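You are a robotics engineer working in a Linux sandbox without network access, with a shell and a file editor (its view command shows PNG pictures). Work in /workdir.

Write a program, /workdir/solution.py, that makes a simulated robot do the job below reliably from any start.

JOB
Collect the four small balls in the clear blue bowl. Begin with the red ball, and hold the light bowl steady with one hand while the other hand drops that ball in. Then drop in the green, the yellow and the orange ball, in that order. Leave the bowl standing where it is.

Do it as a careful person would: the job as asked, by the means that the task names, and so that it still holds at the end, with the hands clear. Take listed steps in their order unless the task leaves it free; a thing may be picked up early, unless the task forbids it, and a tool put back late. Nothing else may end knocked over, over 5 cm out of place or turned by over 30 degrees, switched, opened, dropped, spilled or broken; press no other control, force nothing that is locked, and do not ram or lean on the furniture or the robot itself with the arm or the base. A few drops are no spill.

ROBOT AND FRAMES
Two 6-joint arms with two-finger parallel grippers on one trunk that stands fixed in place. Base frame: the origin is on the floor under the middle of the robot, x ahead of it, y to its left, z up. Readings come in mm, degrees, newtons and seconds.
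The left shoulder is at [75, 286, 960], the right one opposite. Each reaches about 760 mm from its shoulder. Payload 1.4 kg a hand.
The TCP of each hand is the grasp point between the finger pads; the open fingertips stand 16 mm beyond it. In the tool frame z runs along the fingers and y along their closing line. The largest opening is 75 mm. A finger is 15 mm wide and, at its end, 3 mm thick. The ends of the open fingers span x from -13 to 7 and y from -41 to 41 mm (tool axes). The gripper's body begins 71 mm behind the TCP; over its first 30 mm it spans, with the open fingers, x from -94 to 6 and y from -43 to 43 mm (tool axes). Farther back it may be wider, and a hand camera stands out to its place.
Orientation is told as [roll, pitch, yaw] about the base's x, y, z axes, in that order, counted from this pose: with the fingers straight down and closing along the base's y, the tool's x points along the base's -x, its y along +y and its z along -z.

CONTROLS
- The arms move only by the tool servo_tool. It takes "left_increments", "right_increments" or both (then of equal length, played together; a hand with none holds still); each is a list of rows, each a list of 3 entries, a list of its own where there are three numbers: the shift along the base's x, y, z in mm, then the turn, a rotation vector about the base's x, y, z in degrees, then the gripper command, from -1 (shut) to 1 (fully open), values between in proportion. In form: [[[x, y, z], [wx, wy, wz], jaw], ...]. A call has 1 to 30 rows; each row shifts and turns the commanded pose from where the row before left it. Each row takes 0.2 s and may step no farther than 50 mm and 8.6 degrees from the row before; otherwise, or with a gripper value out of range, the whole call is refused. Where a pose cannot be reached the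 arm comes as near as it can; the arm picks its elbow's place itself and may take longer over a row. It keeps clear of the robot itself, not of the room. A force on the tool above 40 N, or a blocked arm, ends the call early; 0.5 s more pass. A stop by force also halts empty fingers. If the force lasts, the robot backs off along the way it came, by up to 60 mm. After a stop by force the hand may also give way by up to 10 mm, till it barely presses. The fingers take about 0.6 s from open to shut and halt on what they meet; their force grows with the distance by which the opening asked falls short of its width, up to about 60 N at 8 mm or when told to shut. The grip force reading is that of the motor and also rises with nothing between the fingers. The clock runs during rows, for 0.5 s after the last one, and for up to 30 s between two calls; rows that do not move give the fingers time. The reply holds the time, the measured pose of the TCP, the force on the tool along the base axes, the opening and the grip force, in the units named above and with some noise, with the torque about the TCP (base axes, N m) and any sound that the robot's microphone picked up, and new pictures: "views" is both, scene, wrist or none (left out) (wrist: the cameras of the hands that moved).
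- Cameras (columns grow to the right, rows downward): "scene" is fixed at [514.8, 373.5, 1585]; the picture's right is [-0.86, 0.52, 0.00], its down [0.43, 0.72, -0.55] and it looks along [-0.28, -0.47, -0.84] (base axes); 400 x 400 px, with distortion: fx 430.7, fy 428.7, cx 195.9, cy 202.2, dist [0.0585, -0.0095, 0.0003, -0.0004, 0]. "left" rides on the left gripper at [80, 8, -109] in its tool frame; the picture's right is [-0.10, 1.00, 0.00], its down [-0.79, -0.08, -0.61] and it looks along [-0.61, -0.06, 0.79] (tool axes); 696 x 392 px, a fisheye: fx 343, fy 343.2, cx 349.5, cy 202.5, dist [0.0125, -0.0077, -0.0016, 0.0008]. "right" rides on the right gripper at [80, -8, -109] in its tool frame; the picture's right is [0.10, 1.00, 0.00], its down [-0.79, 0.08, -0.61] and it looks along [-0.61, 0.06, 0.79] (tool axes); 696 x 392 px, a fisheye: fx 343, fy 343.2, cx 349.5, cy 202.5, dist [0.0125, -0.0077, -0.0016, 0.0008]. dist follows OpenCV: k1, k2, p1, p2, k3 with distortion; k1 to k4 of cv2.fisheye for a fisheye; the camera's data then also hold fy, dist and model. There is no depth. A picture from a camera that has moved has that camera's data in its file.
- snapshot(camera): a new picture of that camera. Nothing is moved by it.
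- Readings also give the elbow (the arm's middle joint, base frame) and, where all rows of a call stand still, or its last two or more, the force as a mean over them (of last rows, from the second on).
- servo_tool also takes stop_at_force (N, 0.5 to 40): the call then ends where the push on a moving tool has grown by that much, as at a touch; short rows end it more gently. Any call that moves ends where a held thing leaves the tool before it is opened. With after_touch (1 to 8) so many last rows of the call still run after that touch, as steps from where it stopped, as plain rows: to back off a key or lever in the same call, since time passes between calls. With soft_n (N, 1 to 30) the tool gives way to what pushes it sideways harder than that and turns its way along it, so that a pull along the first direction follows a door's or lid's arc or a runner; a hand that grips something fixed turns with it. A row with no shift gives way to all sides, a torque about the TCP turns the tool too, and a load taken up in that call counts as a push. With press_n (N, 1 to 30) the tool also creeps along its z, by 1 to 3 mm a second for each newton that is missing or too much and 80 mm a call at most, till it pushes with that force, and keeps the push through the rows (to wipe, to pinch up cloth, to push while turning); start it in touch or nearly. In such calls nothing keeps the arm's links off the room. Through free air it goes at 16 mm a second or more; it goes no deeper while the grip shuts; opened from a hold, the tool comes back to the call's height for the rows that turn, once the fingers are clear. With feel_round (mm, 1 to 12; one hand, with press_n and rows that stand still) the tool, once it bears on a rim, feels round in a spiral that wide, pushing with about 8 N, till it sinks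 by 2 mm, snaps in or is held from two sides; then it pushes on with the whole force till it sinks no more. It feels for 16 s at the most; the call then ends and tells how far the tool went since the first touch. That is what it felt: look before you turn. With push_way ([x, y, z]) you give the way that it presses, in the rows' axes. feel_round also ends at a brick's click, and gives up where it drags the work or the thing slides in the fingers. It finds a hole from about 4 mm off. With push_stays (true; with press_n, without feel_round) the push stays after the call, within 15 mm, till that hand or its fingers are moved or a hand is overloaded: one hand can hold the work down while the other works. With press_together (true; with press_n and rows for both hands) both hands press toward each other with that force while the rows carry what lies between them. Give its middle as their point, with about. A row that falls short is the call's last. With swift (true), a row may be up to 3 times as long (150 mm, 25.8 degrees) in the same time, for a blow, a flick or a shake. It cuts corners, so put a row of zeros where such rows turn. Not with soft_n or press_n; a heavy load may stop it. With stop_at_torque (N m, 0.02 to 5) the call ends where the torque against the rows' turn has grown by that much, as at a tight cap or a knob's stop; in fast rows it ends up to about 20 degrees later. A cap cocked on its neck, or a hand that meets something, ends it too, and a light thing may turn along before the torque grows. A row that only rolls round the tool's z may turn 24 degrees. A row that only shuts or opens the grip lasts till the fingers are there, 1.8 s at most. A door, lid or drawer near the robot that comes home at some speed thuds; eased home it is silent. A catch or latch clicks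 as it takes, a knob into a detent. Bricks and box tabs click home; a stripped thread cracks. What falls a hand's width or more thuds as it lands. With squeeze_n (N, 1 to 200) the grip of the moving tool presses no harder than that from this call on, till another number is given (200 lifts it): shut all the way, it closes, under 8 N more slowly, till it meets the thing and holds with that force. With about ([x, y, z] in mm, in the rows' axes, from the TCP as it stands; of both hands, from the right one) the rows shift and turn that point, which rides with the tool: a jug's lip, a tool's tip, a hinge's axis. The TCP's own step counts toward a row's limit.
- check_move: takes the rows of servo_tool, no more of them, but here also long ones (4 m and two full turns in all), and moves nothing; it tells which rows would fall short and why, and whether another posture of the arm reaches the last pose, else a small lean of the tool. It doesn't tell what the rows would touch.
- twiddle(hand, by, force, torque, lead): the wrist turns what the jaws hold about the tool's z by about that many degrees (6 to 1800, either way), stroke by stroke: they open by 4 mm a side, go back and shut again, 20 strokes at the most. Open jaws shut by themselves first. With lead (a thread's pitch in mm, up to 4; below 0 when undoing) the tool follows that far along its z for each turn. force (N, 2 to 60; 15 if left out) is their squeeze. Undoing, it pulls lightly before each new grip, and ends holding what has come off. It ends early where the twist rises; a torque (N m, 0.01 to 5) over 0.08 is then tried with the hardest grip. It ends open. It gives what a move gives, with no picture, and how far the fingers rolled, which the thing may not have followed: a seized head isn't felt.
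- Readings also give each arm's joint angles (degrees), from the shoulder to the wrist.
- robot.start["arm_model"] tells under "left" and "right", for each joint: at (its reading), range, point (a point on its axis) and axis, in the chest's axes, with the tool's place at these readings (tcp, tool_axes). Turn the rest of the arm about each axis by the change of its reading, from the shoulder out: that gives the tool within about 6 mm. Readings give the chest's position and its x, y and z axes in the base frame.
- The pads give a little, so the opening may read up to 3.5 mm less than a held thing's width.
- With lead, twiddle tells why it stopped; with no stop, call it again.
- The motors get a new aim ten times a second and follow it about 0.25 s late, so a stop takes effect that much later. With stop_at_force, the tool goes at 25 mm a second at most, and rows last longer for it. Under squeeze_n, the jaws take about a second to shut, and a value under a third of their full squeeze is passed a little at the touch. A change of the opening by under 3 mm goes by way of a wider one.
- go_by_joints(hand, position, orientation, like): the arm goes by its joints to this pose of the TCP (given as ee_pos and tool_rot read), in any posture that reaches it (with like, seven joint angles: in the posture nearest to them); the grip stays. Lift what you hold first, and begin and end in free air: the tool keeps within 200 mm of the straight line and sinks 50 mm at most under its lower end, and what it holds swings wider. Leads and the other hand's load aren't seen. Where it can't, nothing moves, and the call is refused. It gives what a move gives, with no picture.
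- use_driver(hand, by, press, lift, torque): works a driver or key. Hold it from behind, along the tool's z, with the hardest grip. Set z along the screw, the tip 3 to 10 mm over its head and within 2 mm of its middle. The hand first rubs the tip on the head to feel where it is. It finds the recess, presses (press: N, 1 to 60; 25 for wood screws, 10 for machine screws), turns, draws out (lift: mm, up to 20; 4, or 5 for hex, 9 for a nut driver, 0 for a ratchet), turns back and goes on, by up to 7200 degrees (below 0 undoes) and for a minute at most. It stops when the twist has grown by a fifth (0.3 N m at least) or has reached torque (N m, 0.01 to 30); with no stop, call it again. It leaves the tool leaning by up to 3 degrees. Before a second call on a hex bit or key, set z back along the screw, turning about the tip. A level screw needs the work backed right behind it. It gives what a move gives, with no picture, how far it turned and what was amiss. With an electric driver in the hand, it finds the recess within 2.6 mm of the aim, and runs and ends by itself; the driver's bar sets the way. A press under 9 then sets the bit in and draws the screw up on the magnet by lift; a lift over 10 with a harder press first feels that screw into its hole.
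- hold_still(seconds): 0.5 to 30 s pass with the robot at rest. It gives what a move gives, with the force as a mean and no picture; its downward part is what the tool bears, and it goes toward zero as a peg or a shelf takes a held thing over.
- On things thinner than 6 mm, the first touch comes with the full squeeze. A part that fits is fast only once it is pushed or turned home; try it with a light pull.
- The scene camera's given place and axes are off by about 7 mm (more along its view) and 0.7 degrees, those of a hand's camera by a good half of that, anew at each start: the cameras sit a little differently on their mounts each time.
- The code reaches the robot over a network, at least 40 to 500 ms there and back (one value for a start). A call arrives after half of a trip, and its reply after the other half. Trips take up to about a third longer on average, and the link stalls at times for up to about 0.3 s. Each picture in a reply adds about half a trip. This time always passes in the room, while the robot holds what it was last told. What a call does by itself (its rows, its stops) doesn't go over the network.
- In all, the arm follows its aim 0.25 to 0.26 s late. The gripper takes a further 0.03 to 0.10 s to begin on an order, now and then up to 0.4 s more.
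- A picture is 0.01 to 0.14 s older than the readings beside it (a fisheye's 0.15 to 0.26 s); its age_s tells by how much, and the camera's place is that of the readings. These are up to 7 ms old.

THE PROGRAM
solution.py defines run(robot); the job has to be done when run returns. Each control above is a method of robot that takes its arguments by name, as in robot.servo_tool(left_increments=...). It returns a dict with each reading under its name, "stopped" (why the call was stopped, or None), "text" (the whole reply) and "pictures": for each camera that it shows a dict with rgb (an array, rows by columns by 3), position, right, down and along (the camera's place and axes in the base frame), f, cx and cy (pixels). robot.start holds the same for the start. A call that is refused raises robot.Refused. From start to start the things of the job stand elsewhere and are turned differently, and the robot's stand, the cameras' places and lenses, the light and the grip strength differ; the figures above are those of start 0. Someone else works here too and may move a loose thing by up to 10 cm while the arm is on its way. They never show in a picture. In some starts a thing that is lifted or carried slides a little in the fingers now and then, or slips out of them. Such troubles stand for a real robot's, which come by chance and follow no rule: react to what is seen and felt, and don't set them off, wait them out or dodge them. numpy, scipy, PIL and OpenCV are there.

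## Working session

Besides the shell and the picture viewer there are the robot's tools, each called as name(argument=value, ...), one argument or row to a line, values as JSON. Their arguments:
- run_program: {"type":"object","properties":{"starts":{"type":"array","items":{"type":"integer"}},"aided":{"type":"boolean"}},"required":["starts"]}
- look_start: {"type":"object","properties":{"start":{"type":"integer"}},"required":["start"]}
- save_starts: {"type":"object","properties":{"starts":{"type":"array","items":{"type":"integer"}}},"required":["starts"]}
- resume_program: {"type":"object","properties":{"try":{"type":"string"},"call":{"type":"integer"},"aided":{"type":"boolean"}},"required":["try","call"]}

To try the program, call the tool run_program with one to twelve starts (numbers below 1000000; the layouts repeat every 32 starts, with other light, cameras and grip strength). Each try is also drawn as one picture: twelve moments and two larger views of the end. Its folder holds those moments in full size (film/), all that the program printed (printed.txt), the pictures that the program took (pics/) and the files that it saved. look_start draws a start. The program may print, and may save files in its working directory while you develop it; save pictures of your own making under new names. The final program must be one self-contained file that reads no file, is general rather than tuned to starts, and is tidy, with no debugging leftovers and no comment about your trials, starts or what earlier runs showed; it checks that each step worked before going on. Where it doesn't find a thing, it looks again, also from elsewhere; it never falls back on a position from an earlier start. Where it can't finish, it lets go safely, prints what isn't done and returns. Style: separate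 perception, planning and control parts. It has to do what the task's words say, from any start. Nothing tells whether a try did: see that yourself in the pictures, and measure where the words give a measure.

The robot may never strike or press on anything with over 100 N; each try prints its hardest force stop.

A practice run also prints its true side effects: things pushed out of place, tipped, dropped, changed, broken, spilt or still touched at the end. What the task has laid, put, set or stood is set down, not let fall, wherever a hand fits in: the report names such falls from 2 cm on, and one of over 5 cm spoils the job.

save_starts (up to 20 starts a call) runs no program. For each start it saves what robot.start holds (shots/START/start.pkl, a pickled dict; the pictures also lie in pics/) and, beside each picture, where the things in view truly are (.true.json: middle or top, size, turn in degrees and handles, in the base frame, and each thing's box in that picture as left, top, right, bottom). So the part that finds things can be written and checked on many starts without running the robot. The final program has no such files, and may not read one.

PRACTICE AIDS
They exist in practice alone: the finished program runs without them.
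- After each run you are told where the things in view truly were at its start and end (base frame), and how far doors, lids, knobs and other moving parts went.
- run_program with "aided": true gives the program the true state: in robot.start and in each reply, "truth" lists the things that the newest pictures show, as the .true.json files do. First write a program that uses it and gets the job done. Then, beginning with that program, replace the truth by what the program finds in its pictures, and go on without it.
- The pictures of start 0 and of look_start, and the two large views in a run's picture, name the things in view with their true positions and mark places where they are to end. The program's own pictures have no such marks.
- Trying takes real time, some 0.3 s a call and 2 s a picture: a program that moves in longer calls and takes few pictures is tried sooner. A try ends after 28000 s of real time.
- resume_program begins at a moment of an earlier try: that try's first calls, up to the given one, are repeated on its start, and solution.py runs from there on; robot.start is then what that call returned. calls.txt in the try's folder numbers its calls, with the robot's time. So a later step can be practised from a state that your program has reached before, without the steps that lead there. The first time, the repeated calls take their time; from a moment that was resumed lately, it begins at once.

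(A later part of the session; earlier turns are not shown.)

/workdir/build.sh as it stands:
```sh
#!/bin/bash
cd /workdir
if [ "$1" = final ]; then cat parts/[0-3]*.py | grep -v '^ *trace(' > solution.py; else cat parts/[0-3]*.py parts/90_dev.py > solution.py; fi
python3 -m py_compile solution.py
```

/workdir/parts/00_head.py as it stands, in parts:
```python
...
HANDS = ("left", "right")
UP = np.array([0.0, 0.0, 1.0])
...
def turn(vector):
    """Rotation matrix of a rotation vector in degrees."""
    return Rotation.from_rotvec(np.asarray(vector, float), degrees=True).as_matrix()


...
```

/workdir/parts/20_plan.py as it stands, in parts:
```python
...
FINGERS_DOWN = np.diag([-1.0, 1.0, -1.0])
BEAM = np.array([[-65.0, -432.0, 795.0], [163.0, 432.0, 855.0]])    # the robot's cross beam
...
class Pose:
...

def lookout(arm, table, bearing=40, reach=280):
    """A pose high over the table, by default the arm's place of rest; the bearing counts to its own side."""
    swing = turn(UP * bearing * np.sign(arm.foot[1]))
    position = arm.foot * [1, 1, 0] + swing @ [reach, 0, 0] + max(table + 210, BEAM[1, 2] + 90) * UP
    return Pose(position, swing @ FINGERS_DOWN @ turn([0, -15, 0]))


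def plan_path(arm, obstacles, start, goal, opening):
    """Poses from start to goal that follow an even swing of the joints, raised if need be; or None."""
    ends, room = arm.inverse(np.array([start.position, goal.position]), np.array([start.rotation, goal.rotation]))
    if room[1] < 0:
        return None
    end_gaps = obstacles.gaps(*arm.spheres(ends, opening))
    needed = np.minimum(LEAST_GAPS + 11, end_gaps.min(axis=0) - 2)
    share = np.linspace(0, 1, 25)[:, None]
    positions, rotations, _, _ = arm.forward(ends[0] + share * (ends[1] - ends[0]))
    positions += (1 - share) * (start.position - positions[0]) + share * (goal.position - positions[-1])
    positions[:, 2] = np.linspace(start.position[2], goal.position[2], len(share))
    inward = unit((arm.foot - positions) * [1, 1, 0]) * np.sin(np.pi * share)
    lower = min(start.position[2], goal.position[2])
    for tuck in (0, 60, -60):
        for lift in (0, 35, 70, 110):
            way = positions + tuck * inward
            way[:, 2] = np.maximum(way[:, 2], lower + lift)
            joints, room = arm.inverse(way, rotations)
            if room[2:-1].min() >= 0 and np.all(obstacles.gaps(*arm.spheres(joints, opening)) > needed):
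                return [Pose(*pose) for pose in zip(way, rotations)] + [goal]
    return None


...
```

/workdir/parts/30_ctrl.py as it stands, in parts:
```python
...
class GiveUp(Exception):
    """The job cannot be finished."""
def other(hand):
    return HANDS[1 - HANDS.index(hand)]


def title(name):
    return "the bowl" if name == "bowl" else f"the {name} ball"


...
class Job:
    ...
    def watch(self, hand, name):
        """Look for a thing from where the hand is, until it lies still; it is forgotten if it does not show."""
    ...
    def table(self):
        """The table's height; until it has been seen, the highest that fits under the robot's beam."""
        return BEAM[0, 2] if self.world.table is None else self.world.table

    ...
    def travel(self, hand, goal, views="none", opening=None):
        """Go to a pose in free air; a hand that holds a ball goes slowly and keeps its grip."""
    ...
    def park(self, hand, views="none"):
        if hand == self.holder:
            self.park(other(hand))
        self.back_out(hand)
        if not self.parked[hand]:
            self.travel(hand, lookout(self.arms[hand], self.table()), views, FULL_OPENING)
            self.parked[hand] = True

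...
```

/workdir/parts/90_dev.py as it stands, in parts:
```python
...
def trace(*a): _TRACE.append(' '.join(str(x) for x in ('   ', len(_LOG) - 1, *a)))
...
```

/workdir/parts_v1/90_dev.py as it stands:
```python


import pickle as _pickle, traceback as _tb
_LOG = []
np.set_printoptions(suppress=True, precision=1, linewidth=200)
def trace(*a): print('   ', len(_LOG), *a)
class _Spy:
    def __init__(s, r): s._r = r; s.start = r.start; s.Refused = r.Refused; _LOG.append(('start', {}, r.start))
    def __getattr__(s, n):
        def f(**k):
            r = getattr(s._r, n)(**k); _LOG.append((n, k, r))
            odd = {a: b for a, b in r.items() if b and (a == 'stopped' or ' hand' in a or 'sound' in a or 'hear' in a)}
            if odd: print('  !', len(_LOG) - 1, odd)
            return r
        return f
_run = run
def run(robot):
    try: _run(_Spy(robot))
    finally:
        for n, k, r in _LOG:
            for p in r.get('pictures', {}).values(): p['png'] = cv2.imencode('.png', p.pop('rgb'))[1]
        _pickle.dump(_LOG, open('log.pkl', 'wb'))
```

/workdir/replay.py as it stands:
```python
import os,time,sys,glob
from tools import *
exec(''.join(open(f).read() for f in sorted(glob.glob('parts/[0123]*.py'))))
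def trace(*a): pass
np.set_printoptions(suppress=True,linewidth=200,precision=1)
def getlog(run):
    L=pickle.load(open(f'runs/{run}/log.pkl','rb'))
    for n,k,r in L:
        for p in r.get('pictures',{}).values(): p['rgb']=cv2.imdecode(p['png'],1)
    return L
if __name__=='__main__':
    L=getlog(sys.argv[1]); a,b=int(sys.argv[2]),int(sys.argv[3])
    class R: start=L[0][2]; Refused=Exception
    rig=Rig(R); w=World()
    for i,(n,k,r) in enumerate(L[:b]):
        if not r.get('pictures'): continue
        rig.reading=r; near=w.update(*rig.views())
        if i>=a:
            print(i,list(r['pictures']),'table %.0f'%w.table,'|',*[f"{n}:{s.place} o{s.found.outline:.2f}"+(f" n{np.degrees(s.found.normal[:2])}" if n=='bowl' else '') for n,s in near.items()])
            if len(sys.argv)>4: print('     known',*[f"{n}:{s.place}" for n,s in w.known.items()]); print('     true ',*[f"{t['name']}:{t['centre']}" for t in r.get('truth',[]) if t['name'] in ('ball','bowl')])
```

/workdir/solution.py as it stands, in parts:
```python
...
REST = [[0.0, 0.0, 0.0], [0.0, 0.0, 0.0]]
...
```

```bash
cd /workdir && cat parts/30_ctrl.py parts/90_dev.py
```

```text
# ======================================================================================
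# Control
# ======================================================================================

TRAVEL_SPEED, CARRY_SPEED, NEAR_SPEED = 40.0, 20.0, 15.0    # mm a row
BALL_SQUEEZE, RIM_SQUEEZE = 25.0, 15.0                      # N
BALL_TOLERANCE = np.array([4.5, 5.0, 2.8])                  # before the fingers shut, in tool axes
RIM_TOLERANCE = np.array([6.0, 3.0, 4.0])
REST = [[0.0, 0.0, 0.0], [0.0, 0.0, 0.0]]
MAX_ROWS = 30
ATTEMPTS = 9


class Trouble(Exception):
    """A step did not work out; it can be tried afresh."""


class GiveUp(Exception):
    """The job cannot be finished."""


def other(hand):
    return HANDS[1 - HANDS.index(hand)]


def title(name):
    return "the bowl" if name == "bowl" else f"the {name} ball"


class Rig:
    """The robot's calls and its newest readings."""

    def __init__(self, robot):
        self.robot = robot
        self.reading = robot.start
        self.asked_opening = dict.fromkeys(HANDS, FULL_OPENING)
        self._mount_errors = {hand: [] for hand in HANDS}

    def pose(self, hand):
        angles = Rotation.from_euler("xyz", self.reading[f"{hand}_tool_rot"], degrees=True)
        return Pose(np.array(self.reading[f"{hand}_ee_pos"], float), angles.as_matrix() @ FINGERS_DOWN)

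    def joints(self, hand):
        return np.array(self.reading[f"{hand}_joint angles"], float)

    def opening(self, hand):
        return self.reading[f"{hand}_opening"]

    def distance(self, hand, pose):
        return np.linalg.norm(self.pose(hand).position - pose.position)

    def holds_ball(self, hand):
        return self.asked_opening[hand] == 0 and 14 < self.opening(hand) < 2 * BALL_RADIUS + 4

    def holds_rim(self, hand):
        return self.asked_opening[hand] == 0 and 1.2 < self.opening(hand) < 11

    def _play(self, hand, steps, views="none", **options):
        rows = [[*step, 2 * self.asked_opening[hand] / FULL_OPENING - 1] for step in steps]
        for first in range(0, len(rows), MAX_ROWS):
            shown = views if first + MAX_ROWS >= len(rows) else "none"
            try:
                self.reading = self.robot.servo_tool(**{f"{hand}_increments": rows[first:first + MAX_ROWS]},
                                                     views=shown, **options)
            except self.robot.Refused as refusal:
                raise Trouble(f"a move of the {hand} hand was refused: {refusal}") from refusal
            reason = self.reading["stopped"]
            if reason:
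                self.reading = self.robot.hold_still(seconds=1.5)
                raise Trouble(f"the {hand} hand was stopped: {reason}")

    def follow(self, hand, poses, speed, views="none", opening=None):
        """Move through the poses, setting the fingers on the way; rests a moment before a picture."""
        if opening is not None:
            self.asked_opening[hand] = opening
        self._play(hand, path_steps(self.pose(hand), poses, speed) + [REST] * (0 if views == "none" else 2), views)
        short = self.distance(hand, poses[-1])
        twist = angle_between(self.pose(hand).rotation, poses[-1].rotation)
        if short > 30 or twist > 8:
            raise Trouble(f"the {hand} hand fell {short:.0f} mm and {twist:.0f} degrees short")

    def fingers(self, hand, opening, views="none", **options):
        self.asked_opening[hand] = opening
        self._play(hand, [REST] * 3, views, **options)

    def wait(self, hand, views):
        self._play(hand, [REST] * 2, views)

    def views(self):
        """The newest pictures: the scene's view or None, and {hand: (view, TCP)}."""
        pictures = self.reading["pictures"]
        hand_views = {}
        for hand in (hand for hand in HANDS if hand in pictures):
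            pose, errors = self.pose(hand), self._mount_errors[hand]
            if len(errors) < 5 and self.opening(hand) > FULL_OPENING - 1.5:
                error = mount_error(View(pictures[hand]), hand, pose.position, pose.rotation)
                if error is not None:
                    errors.append(error)
            shift = pose.rotation @ np.median(errors, axis=0) if errors else np.zeros(3)
            hand_views[hand] = View(pictures[hand], shift), pose.position
        return View(pictures["scene"]) if "scene" in pictures else None, hand_views


class Job:
    def __init__(self, robot):
        self.rig = Rig(robot)
        self.world = World()
        start = robot.start
        self.arms = {hand: Arm(start["arm_model"][hand], start["chest position"], start["chest axes"])
                     for hand in HANDS}
        self.collected = set()
        self.seen_inside = set()                    # what the last look into the bowl showed
        self.holder = None                          # the hand that is on the bowl's rim
        self.held_at = None                         # the rim's middle as that hand saw it
        self.last_hand = HANDS[0]                   # the hand that last went for a ball
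        self.way_out = dict.fromkeys(HANDS)         # for a hand that is down: the pose to back out to
        self.taken_from = dict.fromkeys(HANDS)      # the plan by which a hand's ball was picked up
        self.parked = dict.fromkeys(HANDS, False)
        self.failed = {hand: [] for hand in HANDS}  # tool rotations that led to trouble

    # ---- looking ----

    def look(self):
        return self.world.update(*self.rig.views())

    def watch(self, hand, name):
        """Look for a thing from where the hand is, until it lies still; it is forgotten if it does not show."""
        last = None
        for _ in range(10):
            self.world.forget(name)
            self.rig.wait(hand, "both")
            self.look()
            seen = self.world.known.get(name)
            if seen is None or (last is not None and level_distance(seen.place, last.place) < 2 + 0.1 * seen.spread):
                return
            last = seen

    def locate(self, name):
        """Find a thing whose place is not known: with the arms out of the way, then from over the table."""
        if name in self.world.known:
            return
        for hand in sorted(HANDS, key=lambda hand: hand == self.holder):
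            self.park(hand)
            self.watch(hand, name)
            if name in self.world.known:
                return
        for bearing, reach in ((0, 330), (-45, 330), (-25, 470), (20, 450), (60, 330), (95, 300), (-70, 300)):
            for hand in HANDS:
                with suppress(Trouble):
                    self.park(other(hand))
                    self.travel(hand, lookout(self.arms[hand], self.table(), bearing, reach))
                    self.watch(hand, name)
                if name in self.world.known:
                    return
        raise GiveUp(f"{title(name)} is nowhere to be seen")

    def look_into_bowl(self):
        """Look down into the bowl with a hand's camera."""
        for hand in sorted(set(HANDS) - {self.holder}, key=lambda hand: self.reach(hand, self.world.bowl)):
            if other(hand) != self.holder:
                self.park(other(hand))
            plan = self.drop_plan(hand, None, np.zeros(3))
            if plan is not None:
                self.failed[hand].append(plan.pose.rotation)
                self.travel(hand, plan.hover, "both", FULL_OPENING)
                self.seen_inside = balls_in_bowl(self.look())
                return
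        raise Trouble("no hand can get over the bowl")

    # ---- moving ----

    def table(self):
        """The table's height; until it has been seen, the highest that fits under the robot's beam."""
        return BEAM[0, 2] if self.world.table is None else self.world.table

    def reach(self, hand, place):
        return level_distance(place, self.arms[hand].foot)

    def bowl_shift(self):
        return (self.world.bowl - self.held_at) * [1, 1, 0]

    def obstacles(self, hand, but=None):
        centres, radii = self.arms[other(hand)].spheres(self.rig.joints(other(hand))[None],
                                                        self.rig.opening(other(hand)))
        if other(hand) == self.holder:      # the arms' readings disagree; the holder is where the bowl is seen
            centres += self.bowl_shift()
        balls = [self.world.ball(colour) for colour in ORDER
                 if colour != but and colour in self.world.known and colour not in self.collected]
        bowl = self.world.bowl if "bowl" in self.world.known else np.array([5000.0, 0.0, self.table()])
        return Obstacles(bowl, balls, (centres, radii))

    def travel(self, hand, goal, views="none", opening=None):
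        """Go to a pose in free air; a hand that holds a ball goes slowly and keeps its grip."""
        carrying = self.rig.holds_ball(hand)
        path = plan_path(self.arms[hand], self.obstacles(hand), self.rig.pose(hand), goal,
                         self.rig.opening(hand) if carrying else FULL_OPENING)
        if path is None:
            raise Trouble(f"the {hand} hand has no free way")
        self.parked[hand] = False
        self.rig.follow(hand, path, CARRY_SPEED if carrying else TRAVEL_SPEED, views, None if carrying else opening)

    def back_out(self, hand, views="none"):
        """Raise a hand that is down at a ball or the bowl; of all it grips it takes only a ball along."""
        if self.way_out[hand] is None:
            return
        if self.rig.asked_opening[hand] == 0 and not self.rig.holds_ball(hand):
            self.rig.fingers(hand, HOLD_OPENING)
        if hand == self.holder:
            self.holder = None
        self.rig.follow(hand, [self.way_out[hand]], CARRY_SPEED, views)
        self.way_out[hand] = None

    def park(self, hand, views="none"):
        if hand == self.holder:
            self.park(other(hand))
        self.back_out(hand)
        if not self.parked[hand]:
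            self.travel(hand, lookout(self.arms[hand], self.table()), views, FULL_OPENING)
            self.parked[hand] = True

    def aim(self, name, plan, leeway):
        """The plan, set on its target as the newest picture of the hand's camera shows that."""
        seen = self.look().get(name)
        if seen is None:
            if name != "bowl" or self.holder is None:
                self.world.forget(name)
            raise Trouble(f"{title(name)} does not show under the hand")
        if level_distance(seen.place, plan.target) > leeway:
            raise Trouble(f"{title(name)} is not where it was")
        rotation = plan.pose.rotation
        if name == "bowl":
            rotation = turn(np.degrees(np.cross(plan.upright, seen.found.normal))) @ rotation
            plan = replace(plan, upright=seen.found.normal)
        return replace(plan, pose=Pose(seen.place - rotation @ plan.point, rotation))

    def descend(self, hand, name, plan, shares):
        """Go down the plan's approach in stages, aiming anew before each; returns the plan as last aimed."""
        aimed = plan
        for stage, share in enumerate(shares):
            aimed = self.aim(name, aimed, 20 if stage else 40)
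            trace(hand, name, share, (aimed.pose.position - self.rig.pose(hand).position) @ aimed.pose.rotation)
            if not still_clear(self.arms[hand], self.obstacles(hand, but=name), plan, aimed.target):
                raise Trouble(f"there is less room at {title(name)} than it seemed")
            if self.rig.asked_opening[hand] > plan.opening:
                self.rig.fingers(hand, plan.opening)
            self.way_out[hand] = aimed.hover
            self.rig.follow(hand, [aimed.pose.shifted(share * plan.approach)], NEAR_SPEED, "wrist")
        return aimed

    def settle(self, hand, name, plan, tolerance):
        """Correct the hand's place till it is within the tolerance; a short run-up frees joints that stick."""
        for slack in (1.0, 1.1, 1.25, 1.4, 1.5):
            plan = self.aim(name, plan, 12)
            pose = self.rig.pose(hand)
            miss = plan.pose.position - pose.position
            trace(hand, name, "settle", miss @ pose.rotation)
            if np.all(np.abs(miss @ pose.rotation) < slack * tolerance):
                return plan
            goal = pose.shifted(0.7 * miss)
            self.rig.follow(hand, [goal.shifted(28 * unit(plan.approach)), goal], NEAR_SPEED, "wrist")
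        raise Trouble(f"the {hand} hand does not settle at {title(name)}")

    @contextmanager
    def trying(self, hand, plan):
        """Should what follows fail, later plans lean towards other ways of holding the hand."""
        try:
            yield
        except Trouble:
            self.failed[hand].append(plan.pose.rotation)
            raise

    # ---- choosing ----

    def release_point(self):
        holder_at = self.rig.pose(self.holder).position + self.bowl_shift() if self.holder else None
        return release_point(self.world.bowl, holder_at)

    def fetch_plan(self, hand, colour):
        """How a hand would fetch the ball from where it is, the other one holding the bowl or at rest."""
        obstacles = self.obstacles(hand, but=colour)
        if self.holder is None:
            idle = self.arms[other(hand)]
            obstacles.other_arm = idle.spheres_at(lookout(idle, self.table()), FULL_OPENING)
        return plan_fetch(self.arms[hand], obstacles, self.rig.pose(hand), self.world.ball(colour),
                          self.release_point(), self.failed[hand])

    def hold_plan(self, hand, colour):
        return plan_steadying(self.arms[hand], self.arms[other(hand)], self.obstacles(hand, but=colour),
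                              self.world.ball(colour), self.failed[hand], self.failed[other(hand)])

    def drop_plan(self, hand, colour, grip):
        obstacles = self.obstacles(hand, but=colour)
        plans = plan_drops(self.arms[hand], obstacles, grip, self.release_point(), self.failed[hand])
        return first_with_way(self.arms[hand], obstacles, self.rig.pose(hand), plans, self.rig.opening(hand))

    @staticmethod
    def best_hand(plan_for, colour, hands=HANDS):
        plans = {hand: plan for hand in hands if (plan := plan_for(hand, colour))}
        trace({hand: round(plan.cost) for hand, plan in plans.items()})
        return min(plans.items(), key=lambda item: item[1].cost, default=(None, None))

    # ---- the steps ----

    def hold_bowl(self, colour):
        """Pinch the rim with the hand that leaves the other one free for this ball."""
        hand, plan = self.best_hand(self.hold_plan, colour)
        if plan is None:
            raise Trouble(f"neither hand can hold the bowl while the other fetches {title(colour)}")
        with self.trying(hand, plan):
            self.park(other(hand))
            self.travel(hand, plan.hover, "both", FULL_OPENING)
            plan = self.settle(hand, "bowl", self.descend(hand, "bowl", plan, (0.75, 0.37, 0)), RIM_TOLERANCE)
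            self.rig.fingers(hand, 0, "wrist", squeeze_n=RIM_SQUEEZE)
            self.held_at = self.aim("bowl", plan, 12).target
            if not self.rig.holds_rim(hand):
                raise Trouble("the rim is not between the fingers")
        self.holder = hand

    def pick(self, hand, colour, plan):
        with self.trying(hand, plan):
            self.travel(hand, plan.hover, "both", FULL_OPENING)
            plan = self.settle(hand, colour, self.descend(hand, colour, plan, (0.45, 0.13, 0)), BALL_TOLERANCE)
            self.taken_from[hand] = plan
            self.rig.fingers(hand, 0, squeeze_n=BALL_SQUEEZE)
            if not self.rig.holds_ball(hand):
                raise Trouble(f"the fingers missed {title(colour)}")
        self.world.forget(colour)
        self.back_out(hand)

    def lower_into_bowl(self, hand, colour):
        plan = self.drop_plan(hand, colour, self.taken_from[hand].point)
        if plan is None:
            raise Trouble(f"the {hand} hand cannot get into the bowl")
        with self.trying(hand, plan):
            self.travel(hand, plan.hover, "both")
            plan = self.descend(hand, "bowl", plan, (0.55, 0))
            seen = self.look().get("bowl")
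            trace(hand, "drop", (plan.pose.position - self.rig.pose(hand).position), seen and seen.place - plan.target)
            if seen and seen.found.outline > 0.55 and level_distance(seen.place, plan.target) > 20:
                raise Trouble("the bowl is not where it was")
            if self.rig.distance(hand, plan.pose) > 8:
                self.rig.follow(hand, [plan.pose], NEAR_SPEED)
            if self.rig.distance(hand, plan.pose) > 14:
                raise Trouble(f"the {hand} hand does not get down into the bowl")

    def drop(self, hand, colour):
        for tries_left in (2, 1, 0):
            if not self.rig.holds_ball(hand):
                raise Trouble(f"{title(colour)} slipped out")
            try:
                self.locate("bowl")
                self.lower_into_bowl(hand, colour)
                break
            except Trouble as trouble:
                if not tries_left or not self.rig.holds_ball(hand):
                    raise
                print(f"Aiming again: {trouble}.")
                self.back_out(hand)
        if not self.rig.holds_ball(hand):
            raise Trouble(f"{title(colour)} slipped out")
        if colour == ORDER[0] and not (self.holder and self.rig.holds_rim(self.holder)):
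            raise Trouble("the bowl is no longer held")
        self.rig.fingers(hand, DROP_OPENING)
        self.back_out(hand, "both")
        self.world.forget(colour)
        self.seen_inside = balls_in_bowl(self.look())

    def set_down(self, hand):
        """Put a ball that cannot be brought in back where it lay."""
        plan = self.taken_from[hand]
        self.back_out(hand)
        self.travel(hand, plan.hover)
        self.way_out[hand] = plan.hover
        self.rig.follow(hand, [plan.pose.shifted(0.2 * plan.approach)], NEAR_SPEED)
        self.rig.follow(hand, [plan.pose], NEAR_SPEED)
        self.rig.fingers(hand, PICK_OPENING)

    def free_hands(self):
        """Leave each hand empty and raised, but for one that has a sound hold of the bowl."""
        for hand in sorted(HANDS, key=lambda hand: hand == self.holder):
            if self.rig.holds_ball(hand):
                self.set_down(hand)
            if hand != self.holder or not self.rig.holds_rim(hand):
                self.back_out(hand)

    def bring_in(self, colour, afresh):
        """One attempt at getting a ball into the bowl."""
        self.free_hands()
        if afresh:
            self.watch(self.last_hand, colour)
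        self.locate("bowl")
        self.locate(colour)
        if level_distance(self.world.ball(colour), self.world.bowl) < 50:
            self.look_into_bowl()
            if colour in self.seen_inside:
                return
        if self.holder and colour != ORDER[0]:
            self.park(self.holder)
        if self.holder is None and colour == ORDER[0]:
            self.hold_bowl(colour)
        hand, plan = self.best_hand(self.fetch_plan, colour, [hand for hand in HANDS if hand != self.holder])
        if plan is None:
            for hand in HANDS:
                self.park(hand)
            raise Trouble(f"no hand can get at {title(colour)}")
        self.last_hand = hand
        if self.holder is None:
            self.park(other(hand))
        self.pick(hand, colour, plan)
        self.drop(hand, colour)
        if colour not in self.seen_inside:
            raise Trouble(f"{title(colour)} does not show in the bowl")

    def collect(self, colour, afresh=False):
        self.failed = {hand: [] for hand in HANDS}
        self.collected.discard(colour)
        for attempt in range(ATTEMPTS):
            try:
                self.bring_in(colour, afresh or attempt > 0)
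            except Trouble as trouble:
                print(f"Trying again: {trouble}.")
            else:
                self.collected.add(colour)
                return
        raise GiveUp(f"{title(colour)} could not be brought in")

    def work(self):
        self.look()
        for hand in HANDS:
            with suppress(Trouble):
                self.park(hand, "wrist")
                self.look()
        for colour in ORDER:
            self.collect(colour)
        for colour in [colour for colour in ORDER if colour not in self.seen_inside]:
            self.collect(colour, afresh=True)

    def withdraw(self):
        """Let go of everything and bring both arms to rest, as far as that can be done safely."""
        for hand in 2 * HANDS:
            try:
                self.free_hands()
                self.park(hand)
            except Trouble as trouble:
                print(f"While withdrawing: {trouble}.")


def run(robot):
    job = Job(robot)
    try:
        job.work()
    except GiveUp as reason:
        print(f"Stopping: {reason}.")
    job.withdraw()
    missing = [colour for colour in ORDER if colour not in job.collected]
    print(f"Not in the bowl: {', '.join(missing)}." if missing else "All four balls are in the bowl.")


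import pickle as _pickle
_LOG, _TRACE = [], []
np.set_printoptions(suppress=True, precision=1, linewidth=200)
def trace(*a): _TRACE.append(' '.join(str(x) for x in ('   ', len(_LOG) - 1, *a)))
_print = print
def print(*a): _print(len(_LOG) - 1, *a); trace('>>>', *a)
class _Spy:
    def __init__(s, r): s._r = r; s.start = r.start; s.Refused = r.Refused; _LOG.append(('start', {}, r.start))
    def __getattr__(s, n):
        def f(**k):
            r = getattr(s._r, n)(**k); _LOG.append((n, k, r))
            odd = {a: b for a, b in r.items() if b and (a == 'stopped' or ' hand' in a or 'sound' in a or 'hear' in a)}
            if odd: print('!', odd)
            return r
        return f
_run = run
def run(robot):
    try: _run(_Spy(robot))
    finally:
        for n, k, r in _LOG:
            for p in r.get('pictures', {}).values(): p['png'] = cv2.imencode('.png', p.pop('rgb'))[1]
        _pickle.dump(_LOG, open('log.pkl', 'wb'))
        open('trace.txt', 'w').write('\n'.join(_TRACE) + '\n')
```

```bash
cd /workdir && cat ev12.py && cat tools.py && ls runs | tail -40 && cat runs/008_*999978*/trace.txt | tail -40
```

```text
from replay import *
L=getlog('008_start71'); d=L[0][2]
arms={h:Arm(d['arm_model'][h],d['chest position'],d['chest axes']) for h in HANDS}
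def look_pose(arm,bearing,reach,spin,pitch,z=950):
    side=np.sign(arm.foot[1]); swing=turn(UP*bearing*side)
    return Pose(arm.foot*[1,1,0]+swing@[reach,0,0]+z*UP, turn(UP*spin*side)@swing@FINGERS_DOWN@turn([0,-pitch,0]))
def cam(h,pose):
    p=d['pictures'][h]; v=View(p); P0=Pose(np.array(d[h+'_ee_pos']),Rotation.from_euler('xyz',d[h+'_tool_rot'],degrees=True).as_matrix()@FINGERS_DOWN)
    R=pose.rotation@P0.rotation.T; v.origin=pose.position+R@(v.origin-P0.position); v.axes=v.axes@R.T; return v
xs,ys=np.meshgrid(np.arange(-100,760,10),np.arange(-900,901,10),indexing='ij'); G=np.stack([xs,ys,np.full(xs.shape,753)],-1).reshape(-1,3).astype(float)
want=(np.minimum(*[level_distance(G,a.foot) for a in arms.values()])<620)&~((G[:,0]<185)&(abs(G[:,1])<455))&(G[:,0]>-20)
def seen(h,pose):
    v=cam(h,pose); ok=v.shows(v.project(G),14)&((G-v.origin)@v.axes[2]>0)&(np.linalg.norm(G-v.origin,axis=1)<520)
    D=unit(G-v.origin); S=hand_spheres(75)[:57]; C=pose.position+S[:,:3]@pose.rotation.T-v.origin
    ang=np.arccos(np.clip(D@unit(C).T,-1,1)); ok&=np.all(ang>np.arcsin(np.minimum(S[:,3]/np.linalg.norm(C,axis=1),1))+0.035,axis=1)
    for z in (795,825,855):
        q=v.origin+D*((z-v.origin[2])/D[:,2])[:,None]; ok&=~((q[:,0]<175)&(q[:,0]>-75)&(abs(q[:,1])<445))
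    return ok
def cover(poses):
    cnt=np.zeros(len(G))
    for p in poses:
        row=[]
        for h in HANDS:
            pose=look_pose(arms[h],*p); q,room=arms[h].inverse(pose.position[None],pose.rotation[None])
            ob=Obstacles(np.array([5000,0,740.]),[],arms[other(h)].spheres_at(lookout(arms[other(h)],740),75))
            path=plan_path(arms[h],ob,lookout(arms[h],740),pose,75)
            if path: cnt+=seen(h,pose)
            row.append((round(room[0]),bool(path)))
        print(p,row,'cover %.3f twice %.3f'%((cnt[want]>0).mean(),(cnt[want]>1).mean()))
    im=np.zeros((len(G),3),np.uint8); im[want]=[255,0,0]; im[want&(cnt==1)]=[200,200,0]; im[want&(cnt>1)]=[0,160,0]
    return cv2.resize(im.reshape(*xs.shape,3)[::-1,::-1],None,fx=3,fy=3,interpolation=0)
a=cover([(40,280,0,15),(0,330,0,15),(-45,330,0,15),(-25,470,0,15),(20,450,0,15),(60,330,0,15),(95,300,0,15),(-70,300,0,15)])
b=cover([(40,280,0,15),(40,300,90,0),(-5,300,90,0),(-5,300,-90,0),(-45,300,-90,0),(40,300,-90,0),(85,300,90,0),(85,300,-90,0),(-40,400,0,0),(15,400,0,0),(70,400,0,0)])
sheet([a,b],2,'view/a.png')
import pickle, json, numpy as np, cv2, glob
def load(s):
    d=pickle.load(open(f'shots/{s}/start.pkl','rb'))
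    th={}
    for c in ['scene','left','right']:
        for t in json.load(open(f'shots/{s}/pics/000_{c}.true.json'))['things']:
            th[(t['name'],tuple(t['centre']))]=t
    return d,list(th.values())
def sheet(ims,cols,name,scale=1):
    h,w=ims[0].shape[:2]
    rows=(len(ims)+cols-1)//cols
    out=np.zeros((rows*h,cols*w,3),np.uint8)
    for i,im in enumerate(ims): out[i//cols*h:i//cols*h+h,i%cols*w:i%cols*w+w]=im
    if scale!=1: out=cv2.resize(out,None,fx=scale,fy=scale,interpolation=cv2.INTER_AREA if scale<1 else cv2.INTER_CUBIC)
    cv2.imwrite(name,out[...,::-1])
def getlog(run):
    L=pickle.load(open(glob.glob(f'runs/{run}*/log.pkl')[0],'rb'))
    for n,k,r in L:
        for p in r.get('pictures',{}).values(): p['rgb']=cv2.imdecode(p['png'],1)
    return L
def show(L,idx,cols=3,scale=1,name='view/a.png'):
    ims=[]
    for i in idx:
        want=None
        if isinstance(i,tuple): i,want=i
        for c,p in L[i][2]['pictures'].items():
            if (want is None and c=='scene') or (want and c!=want): continue
            im=np.zeros((400,696,3),np.uint8); a=p['rgb']; im[:a.shape[0],:a.shape[1]]=a
            cv2.putText(im,f'{i} {c}',(5,385),0,.8,(0,255,0),2); ims.append(im)
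    sheet(ims,cols,name,scale)
def table(L,a=0,b=None):
    for i,(n,k,r) in list(enumerate(L))[a:b]:
        if 'time' not in r: continue
        h='left' if 'left_increments' in k else 'right'
        bowl=[(t['centre'],t.get('tilt')) for t in r.get('truth',[]) if t['name']=='bowl']
        print(i,r['time'],h[0],len(k.get(h+'_increments',[])),r[h+'_ee_pos'],r[h+'_tool_rot'],'F',r[h+'_force'],'o',r['left_opening'],r['right_opening'],'g',r[h+'_finger_force'],bowl or '',r['stopped'] or '')
005_start2
005_start3
005_start4
005_start5
005_start6
005_start7
005_start8
005_start9
006_start13
006_start14
006_start15
006_start16
006_start17
006_start18
006_start6
006_start7
007_start19
007_start20
007_start21
007_start22
007_start23
007_start24
007_start25
007_start26
007_start27
007_start28
007_start29
007_start30
008_start10307
008_start1031
008_start123461
008_start134
008_start2049
008_start31
008_start40004
008_start500008
008_start5250
008_start71
008_start777769
008_start999978
    2 {'left': 59}
    3 left bowl 0.75 [35.7 -4.5 71.4]
    5 left bowl 0.37 [38.1  5.2 57.7]
    6 left bowl 0 [17.2  1.2 26. ]
    7 left bowl settle [-0.3  1.9  0.8]
    8 {'right': 64}
    9 right red 0.45 [  9.1  11.3 118.4]
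    11 right red 0.13 [-3.4  3.7 52.7]
    12 right red 0 [-4.3  0.8 13.1]
    13 right red settle [-4.2 -0.7 -2.3]
    16 right bowl 0.55 [ 14.3 -14.6  89.8]
    17 right bowl 0 [ 5.3 -7.9 42.5]
    18 right drop [-1.2 -1.3 -1.9] [ 1.1  0.8 -0.2]
    24 {'left': 60, 'right': 63}
    25 left green 0.45 [ -4.1  -0.6 109.5]
    27 left green 0.13 [ 2.9  0.1 50.8]
    28 left green 0 [ 2.6  0.9 17.1]
    29 left green settle [-3.4  1.2 -1.8]
    32 left bowl 0.55 [46.6 -9.9 73.6]
    33 left bowl 0 [28.9  1.8 33.9]
    34 left drop [1.9 1.4 0. ] [-0.3  2.4 -1.8]
    36 {'left': 91, 'right': 39}
    38 right yellow 0.45 [  4.2  -0.  115. ]
    40 right yellow 0.13 [ 1.7  0.6 52. ]
    41 right yellow 0 [-0.2  0.3 14.1]
    42 right yellow settle [-5.1  0.5 -1.2]
    43 right yellow settle [1.2 0.7 1.9]
    46 right bowl 0.55 [15.  19.4 84.7]
    47 right bowl 0 [ 4.2  6.5 44.9]
    48 right drop [-0.3 -1.6  0.6] [ 2.  -0.4 -0.3]
    50 {'left': 55}
    52 left orange 0.45 [ -3.5   2.6 113.5]
    54 left orange 0.13 [ 2.7  2.2 54.6]
    55 left orange 0 [ 0.8  2.1 13.3]
    56 left orange settle [ 1.3 -1.2  0.3]
    59 left bowl 0.55 [ 45.  -12.5  69.3]
    60 left bowl 0 [26.2  2.5 35.4]
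    61 left drop [ 2.   3.7 -2. ] [-0.4  1.4 -0.5]
    73 >>> All four balls are in the bowl.
```

```bash
cd /workdir && cp -r parts parts_v2 && python3 - <<'EOF'
import re
p='parts/20_plan.py'; s=open(p).read()
old=s[s.index("def lookout("):s.index("def plan_path(")]
new='''def lookout(arm, table, bearing=40, reach=280, spin=0, pitch=15):
    """A pose high over the table, by default the arm's place of rest; angles count towards its own side."""
    side = np.sign(arm.foot[1])
    position = arm.foot * [1, 1, 0] + turn(UP * bearing * side) @ [reach, 0, 0]
    position[2] = max(table + 210, BEAM[1, 2] + 90)
    return Pose(position, turn(UP * (bearing + spin) * side) @ FINGERS_DOWN @ turn([0, -pitch, 0]))


def search_poses(arm, table):
    """Poses from which an arm's camera covers its part of the table: close round its foot, then far out."""
    places = ((40, 300, 90), (85, 300, 90), (-5, 300, 90), (15, 400, 0), (70, 400, 0), (85, 300, -90),
              (40, 300, -90), (-5, 300, -90), (-45, 300, -90), (-40, 400, 0))
    return [lookout(arm, table, bearing, reach, spin, 0) for bearing, reach, spin in places]


'''
s=s.replace(old,new); open(p,'w').write(s)
p='parts/30_ctrl.py'; s=open(p).read()
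old=s[s.index("        for bearing, reach in ((0, 330)"):s.index('        raise GiveUp(f"{title(name)} is nowhere')]
new='''        for hand in sorted(HANDS, key=lambda hand: hand != self.last_hand):
            for pose in search_poses(self.arms[hand], self.table()):
                with suppress(Trouble):
                    self.park(other(hand))
                    self.travel(hand, pose)
                    self.watch(hand, name)
                if name in self.world.known:
                    return
'''
s=s.replace(old,new); open(p,'w').write(s)
EOF
./build.sh; cat runs/008_start71/trace.txt | tail -20; cat runs/008_start71/printed.txt | tail
```

```text
    2 {'left': 111}
    3 left bowl 0.75 [-12.8 -11.1  78.8]
    5 left bowl 0.37 [-13.8   5.6  64. ]
    6 left bowl 0 [-6.5  2.9 29.2]
    7 left bowl settle [-0.1  2.9 -1.8]
    8 {'right': 95}
    9 right red 0.45 [  7.2   9.8 114.8]
    11 right red 0.13 [12.7  2.6 46.8]
    12 right red 0 [-2.7 -1.6  6.6]
    13 right red settle [-0.  -1.8  2. ]
    16 right bowl 0.55 [ 3.5  2.1 58.9]
    17 right bowl 0 [ -7.  -11.4  46.5]
    18 right drop [ 1.9 -3.9 -3.3] None
    67 >>> Stopping: the green ball is nowhere to be seen.
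    68 >>> Not in the bowl: green, yellow, orange.
67 Stopping: the green ball is nowhere to be seen.
68 Not in the bowl: green, yellow, orange.
```

look_start(
  start=71,
)

```text
time: 0.0
left_ee_pos: [252.6, 386.0, 1007.2]
left_tool_rot: [-0.3, -0.1, 0.2]
left_force: [0.6, -0.1, 0.1]
left_ft_torque: [-0.02, 0.03, 0.02]
left_opening: 75.0
left_finger_force: 0.0
left_joint angles: [-20.2, -4.2, 0.0, 102.4, 81.8, 89.7, -20.0]
left_elbow: [61.2, 302.7, 1223.7]
right_ee_pos: [305.6, -299.7, 1007.4]
right_tool_rot: [0.4, -0.1, 0.1]
right_force: [0.3, 0.6, 0.4]
right_ft_torque: [0.01, 0.02, 0.0]
right_opening: 75.3
right_finger_force: 0.1
right_joint angles: [-0.2, 3.9, 0.0, 94.2, 81.7, 89.6, -0.3]
right_elbow: [97.9, -299.9, 1223.5]
chest position: [0.1, -0.1, 960.1]
chest axes: [[1.0, 0.0, 0.0], [0.0, 1.0, 0.0], [0.0, 0.0, 1.0]]
pictures: runs/009_start71/pics/000_scene.png, runs/009_start71/pics/000_right.png, runs/009_start71/pics/000_left.png
```

run_program(
  starts=[71],
)

```text
start 71: the program ran to its end; ended at 242 s after 88 calls; force stops 0; side effects: none; picture: runs/010_start71/film.png
truly, at the start (base frame, mm): ball middle [392.0, 85.0, 753.0], turned -55.0 degrees; bowl middle [231.0, 202.0, 778.0], turned 100.0 degrees; ball middle [83.0, 499.0, 753.0], turned 84.0 degrees; ball middle [320.0, 94.0, 753.0], turned 135.0 degrees; ball middle [247.0, 398.0, 753.0], turned -48.0 degrees; plastic table sheet middle [548.0, 477.0, 741.0], its own corners [[33.0, 686.0, 740.0], [768.0, -53.0, 740.0], [1084.0, 265.0, 740.0], [473.0, 878.0, 740.0]], 100% lying open
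truly, at the end (base frame, mm): ball middle [215.0, 191.0, 757.0], turned 150.0 degrees; bowl middle [230.0, 200.0, 778.0], turned 100.0 degrees; ball middle [250.0, 201.0, 757.0], turned -143.0 degrees; ball middle [236.0, 225.0, 757.0], turned 178.0 degrees; ball middle [230.0, 205.0, 774.0], turned -80.0 degrees; plastic table sheet middle [548.0, 477.0, 741.0], its own corners [[33.0, 686.0, 740.0], [768.0, -53.0, 740.0], [1084.0, 265.0, 740.0], [473.0, 878.0, 740.0]], 100% lying open
88 All four balls are in the bowl.
```

View /workdir/runs/010_start71/film.png

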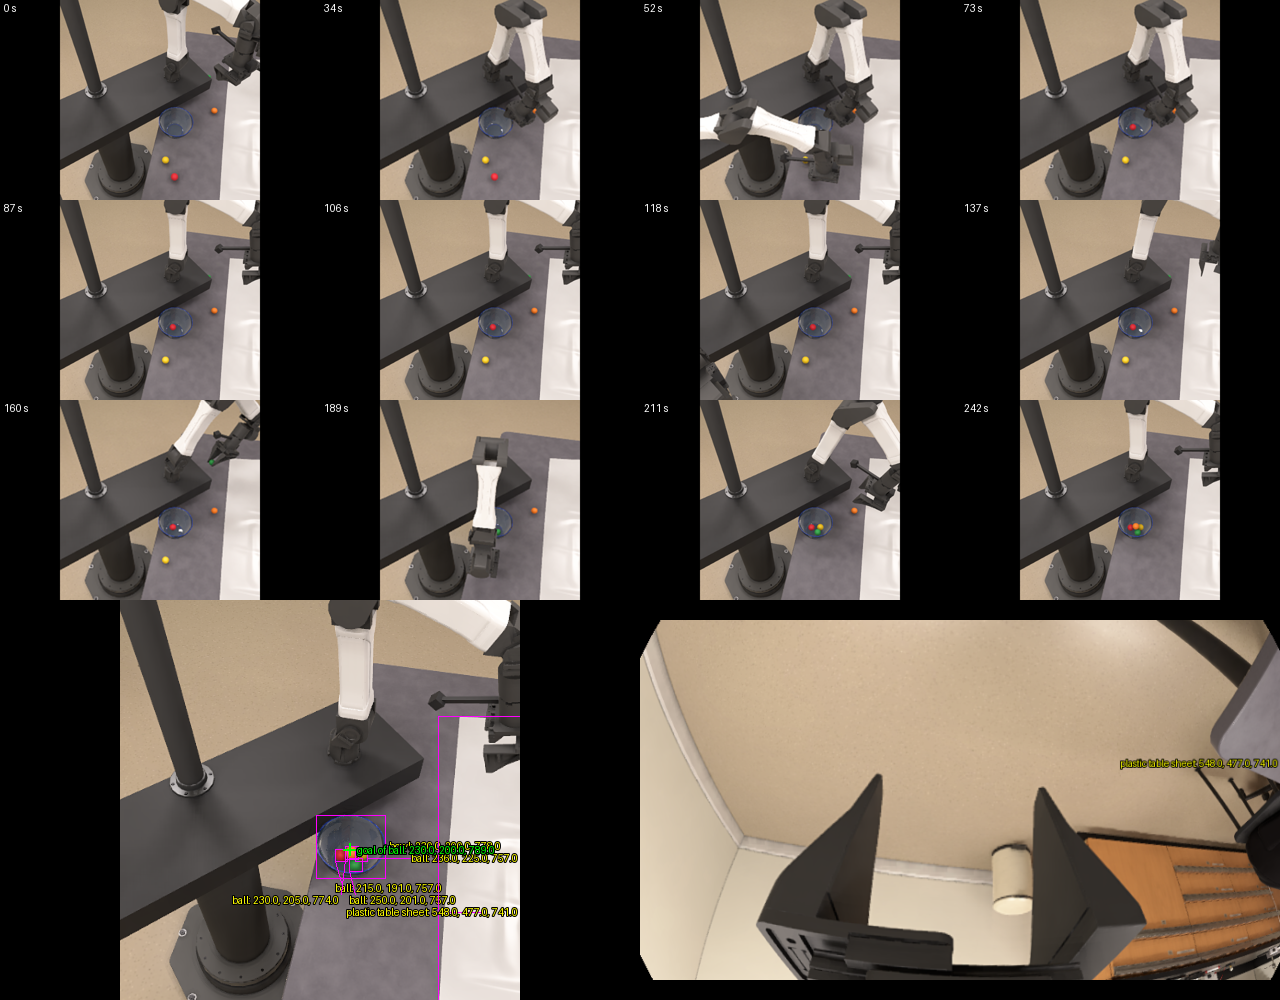

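```bash
cd /workdir && cat runs/010_start71/trace.txt
```

```text
    2 {'left': 111}
    3 left bowl 0.75 [-11.7 -11.2  79.6]
    5 left bowl 0.37 [-13.7   6.2  63.1]
    6 left bowl 0 [-6.9  3.6 29.6]
    7 left bowl settle [ 0.7  1.8 -0.7]
    8 {'right': 96}
    9 right red 0.45 [  7.9   9.5 114.6]
    11 right red 0.13 [13.3  2.7 50.8]
    12 right red 0 [ 2.3 -2.  14.9]
    13 right red settle [ 1.2 -2.8 -1.8]
    16 right bowl 0.55 [ 2.4  2.3 59.8]
    17 right bowl 0 [ -5.8 -15.6  52.4]
    18 right drop [ 1.  -3.3 -0.2] None
    50 {'left': 30}
    51 left green 0.45 [-56.4 -13.5  86.4]
    53 left green 0.13 [-31.4  -0.8  42.5]
    54 left green 0 [-9.5  4.2 11.4]
    55 left green settle [-1.9  3.7 -2.9]
    56 left green settle [-2.1  1.8 -0.8]
    59 left bowl 0.55 [-11.2  -1.7  85.1]
    60 left bowl 0 [-7.7  2.3 39.5]
    61 left drop [-0.6  0.6 -0.2] [1.7 0.6 0.2]
    63 {'left': 36, 'right': 59}
    64 left yellow 0.45 [  3.2   2.8 114.9]
    66 left yellow 0.13 [ 3.5  4.6 51.7]
    67 left yellow 0 [-2.7  3.  15.8]
    68 left yellow settle [-0.3  0.4  0.8]
    71 left bowl 0.55 [-3.2  6.5 82.2]
    72 left bowl 0 [-10.3   2.1  43.5]
    73 left drop [-0.2 -1.2  1. ] [1.5 0.2 0.2]
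    75 {'left': 27}
    76 left orange 0.45 [-37.1  -9.   97.2]
    78 left orange 0.13 [-19.2  -1.2  49. ]
    79 left orange 0 [-8.1  2.2 13.1]
    80 left orange settle [-2.8  4.1 -2. ]
    83 left bowl 0.55 [-10.5   1.   81. ]
    84 left bowl 0 [-8.7  3.8 39.3]
    85 left drop [-1.9 -0.3 -1.4] [1.5 0.6 0.2]
    88 >>> All four balls are in the bowl.
```

```bash
cd /workdir && cat > parts/91_slip.py <<'EOF'


# dev only: let each ball fall once on its way
class _Slipper:
    def __init__(s, r):
        s._r = r; s.start = r.start; s.Refused = r.Refused; s.last = r.start
        s.rng = np.random.default_rng(int(abs(r.start['left_ee_pos'][1]) * 10) + SEED)
        s.count = 0; s.when = s.rng.choice(4, p=P_WHEN); s.armed = True
    def __getattr__(s, n):
        def f(**k):
            key = next((a for a in k if a.endswith('_increments')), None)
            if key:
                hand = key.split('_')[0]; rows = k[key]
                held = rows[0][2] == -1 and 18 < s.last[hand + '_opening'] < 29
                moving = any(np.linalg.norm(r[0]) > 0 for r in rows)
                if held and not moving and rows[0][2] > -1: pass
                if 18 < s.last[hand + '_opening'] < 29 and rows[0][2] > -1 and not moving:
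                    s.armed = True; s.count = 0; s.when = s.rng.choice(4, p=P_WHEN)
                if held and moving and s.armed:
                    if s.count == s.when:
                        s.armed = False
                        cut = int(s.rng.integers(0, max(len(rows) - 3, 1)))
                        new = rows[:cut] + [[r[0], r[1], 0.0] for r in (rows[cut:cut + 3] + [REST + [0]] * 3)[:3]]
                        r = s._r.servo_tool(**{key: new[:30]}, views='none')
                        trace('SLIP', hand, s.count, cut, len(rows), r[hand + '_ee_pos'])
                        r = dict(s._r.servo_tool(**{key: [REST + [-1]] * 2}, views='none'))
                        r['stopped'] = 'injected slip'; s.last = r
                        return r
                    s.count += 1
            s.last = getattr(s._r, n)(**k)
            return s.last
        return f
SEED, P_WHEN = 0, [0.3, 0.5, 0.1, 0.1]
_run2 = _run
def _run(robot): _run2(_Slipper(robot))
EOF
cat > build.sh <<'EOF'
#!/bin/bash
cd /workdir
if [ "$1" = final ]; then cat parts/[0-3]*.py | grep -v '^ *trace(' > solution.py; else cat parts/[0-3]*.py parts/90_dev.py ${1:+parts/9*_$1.py} > solution.py; fi
python3 -m py_compile solution.py
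EOF
./build.sh slip && tail -5 solution.py
```

```text
            return s.last
        return f
SEED, P_WHEN = 0, [0.3, 0.5, 0.1, 0.1]
_run2 = _run
def _run(robot): _run2(_Slipper(robot))
```

run_program(
  starts=[0,1,2,3,4,5],
  aided=true,
)

```text
start 0: the program ran to its end; ended at 329 s after 119 calls; force stops 0; side effects: none; picture: runs/011_start0/film.png
truly, at the start (base frame, mm): ball middle [444.0, -283.0, 753.0], turned 114.0 degrees; bowl middle [400.0, -98.0, 778.0], turned 102.0 degrees; ball middle [439.0, 66.0, 753.0], turned 179.0 degrees; ball middle [514.0, -211.0, 753.0], turned -52.0 degrees; ball middle [382.0, 168.0, 753.0], turned 126.0 degrees
truly, at the end (base frame, mm): ball middle [379.0, -114.0, 757.0], turned 126.0 degrees; bowl middle [398.0, -101.0, 778.0], turned 102.0 degrees; ball middle [424.0, -99.0, 757.0], turned 147.0 degrees; ball middle [389.0, -83.0, 757.0], turned 42.0 degrees; ball middle [405.0, -121.0, 757.0], turned -24.0 degrees
17 Trying again: the right hand was stopped: injected slip.
46 Trying again: the left hand was stopped: injected slip.
71 ! {'heard': 'thud'}
73 Trying again: the right hand was stopped: injected slip.
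78 Trying again: the yellow ball does not show under the hand.
102 ! {'heard': 'thud'}
104 Trying again: the left hand was stopped: injected slip.
119 All four balls are in the bowl.

start 1: the program ran to its end; ended at 242 s after 87 calls; force stops 0; side effects: none; picture: runs/011_start1/film.png
truly, at the start (base frame, mm): ball middle [357.0, -227.0, 753.0], turned 4.0 degrees; bowl middle [353.0, -81.0, 778.0], turned 166.0 degrees; ball middle [393.0, 147.0, 753.0], turned -93.0 degrees; ball middle [312.0, -243.0, 753.0], turned 98.0 degrees; ball middle [316.0, 265.0, 753.0], turned -75.0 degrees
truly, at the end (base frame, mm): ball middle [357.0, -59.0, 757.0], turned -7.0 degrees; bowl middle [351.0, -83.0, 778.0], turned 165.0 degrees; ball middle [339.0, -106.0, 757.0], turned 69.0 degrees; ball middle [345.0, -81.0, 763.0], turned -165.0 degrees; ball middle [371.0, -82.0, 757.0], turned -93.0 degrees; ball tray middle [575.0, -485.0, 753.0], turned -90.0 degrees
20 Trying again: the right hand was stopped: injected slip.
52 Trying again: the right hand was stopped: injected slip.
80 Trying again: the left hand was stopped: injected slip.
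87 All four balls are in the bowl.

start 2: the program ran to its end; ended at 235 s after 89 calls; force stops 0; side effects: none; picture: runs/011_start2/film.png
truly, at the start (base frame, mm): ball middle [396.0, -157.0, 753.0], turned -33.0 degrees; bowl middle [361.0, 86.0, 778.0], turned 22.0 degrees; ball middle [527.0, 138.0, 753.0], turned -114.0 degrees; ball middle [445.0, -259.0, 753.0], turned -78.0 degrees; ball middle [443.0, 259.0, 753.0], turned 86.0 degrees
truly, at the end (base frame, mm): ball middle [338.0, 72.0, 757.0], turned -138.0 degrees; bowl middle [362.0, 83.0, 778.0], turned 25.0 degrees; ball middle [363.0, 58.0, 757.0], turned -137.0 degrees; ball middle [380.0, 100.0, 757.0], turned -84.0 degrees; ball middle [361.0, 83.0, 763.0], turned -28.0 degrees; ball tray middle [625.0, -485.0, 753.0], turned -90.0 degrees
16 ! {'heard': 'thud'}
18 Trying again: the right hand was stopped: injected slip.
46 Trying again: the left hand was stopped: injected slip.
71 ! {'heard': 'thud'}
73 Trying again: the left hand was stopped: injected slip.
89 All four balls are in the bowl.

start 3: the program ran to its end; ended at 285 s after 94 calls; force stops 0; side effects: none; picture: runs/011_start3/film.png
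truly, at the start (base frame, mm): ball middle [560.0, -191.0, 753.0], turned 76.0 degrees; bowl middle [471.0, -43.0, 778.0], turned 65.0 degrees; ball middle [506.0, 97.0, 753.0], turned 107.0 degrees; ball middle [391.0, -173.0, 753.0], turned 160.0 degrees; ball middle [394.0, 96.0, 753.0], turned 165.0 degrees
truly, at the end (base frame, mm): ball middle [454.0, -64.0, 757.0], turned 98.0 degrees; bowl middle [473.0, -47.0, 778.0], turned 62.0 degrees; ball middle [480.0, -68.0, 757.0], turned 158.0 degrees; ball middle [488.0, -26.0, 757.0], turned 101.0 degrees; ball middle [465.0, -40.0, 757.0], turned -149.0 degrees
19 Trying again: the right hand was stopped: injected slip.
48 Trying again: the left hand was stopped: injected slip.
76 Trying again: the left hand was stopped: injected slip.
94 All four balls are in the bowl.

start 4: the program ran to its end; ended at 312 s after 115 calls; force stops 0; side effects: none; picture: runs/011_start4/film.png
truly, at the start (base frame, mm): ball middle [504.0, -156.0, 753.0], turned -175.0 degrees; bowl middle [349.0, 88.0, 778.0], turned 167.0 degrees; ball middle [424.0, 269.0, 753.0], turned 161.0 degrees; ball middle [321.0, -262.0, 753.0], turned 118.0 degrees; ball middle [486.0, 302.0, 753.0], turned 78.0 degrees; ball tray middle [625.0, -485.0, 753.0], turned -90.0 degrees
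truly, at the end (base frame, mm): ball middle [363.0, 68.0, 757.0], turned -15.0 degrees; bowl middle [346.0, 85.0, 778.0], turned 167.0 degrees; ball middle [336.0, 61.0, 757.0], turned 48.0 degrees; ball middle [370.0, 93.0, 757.0], turned 102.0 degrees; ball middle [344.0, 90.0, 757.0], turned 77.0 degrees; ball tray middle [625.0, -485.0, 753.0], turned -90.0 degrees
truly, parts that move: laptop enter key slides from 0 (shut) to 2 (open) mm: -0 at the start, -0 to -0 on the way, -0 at the end; laptop lid turns from 0 (shut) to 135 (open) degrees: 72.6 at the start, 72.6 to 72.6 on the way, 72.6 at the end
17 Trying again: the right hand was stopped: injected slip.
29 Aiming again: the bowl does not show under the hand.
49 Trying again: the left hand was stopped: injected slip.
52 Trying again: the green ball does not show under the hand.
80 Trying again: the right hand was stopped: injected slip.
109 Trying again: the left hand was stopped: injected slip.
115 All four balls are in the bowl.

start 5: the program ran to its end; ended at 244 s after 92 calls; force stops 0; side effects: none; picture: runs/011_start5/film.png
truly, at the start (base frame, mm): ball middle [406.0, -181.0, 753.0], turned -24.0 degrees; bowl middle [429.0, -59.0, 778.0], turned -76.0 degrees; ball middle [489.0, 71.0, 753.0], turned 173.0 degrees; ball middle [440.0, -370.0, 753.0], turned -10.0 degrees; ball middle [528.0, 215.0, 753.0], turned -63.0 degrees
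truly, at the end (base frame, mm): ball middle [436.0, -35.0, 757.0], turned -15.0 degrees; bowl middle [430.0, -60.0, 778.0], turned -74.0 degrees; ball middle [410.0, -45.0, 757.0], turned -125.0 degrees; ball middle [415.0, -71.0, 757.0], turned 108.0 degrees; ball middle [441.0, -70.0, 757.0], turned -60.0 degrees
20 Trying again: the right hand was stopped: injected slip.
50 ! {'heard': 'thud'}
52 Trying again: the right hand was stopped: injected slip.
75 ! {'heard': 'thud'}
77 Trying again: the left hand was stopped: injected slip.
92 All four balls are in the bowl.
```

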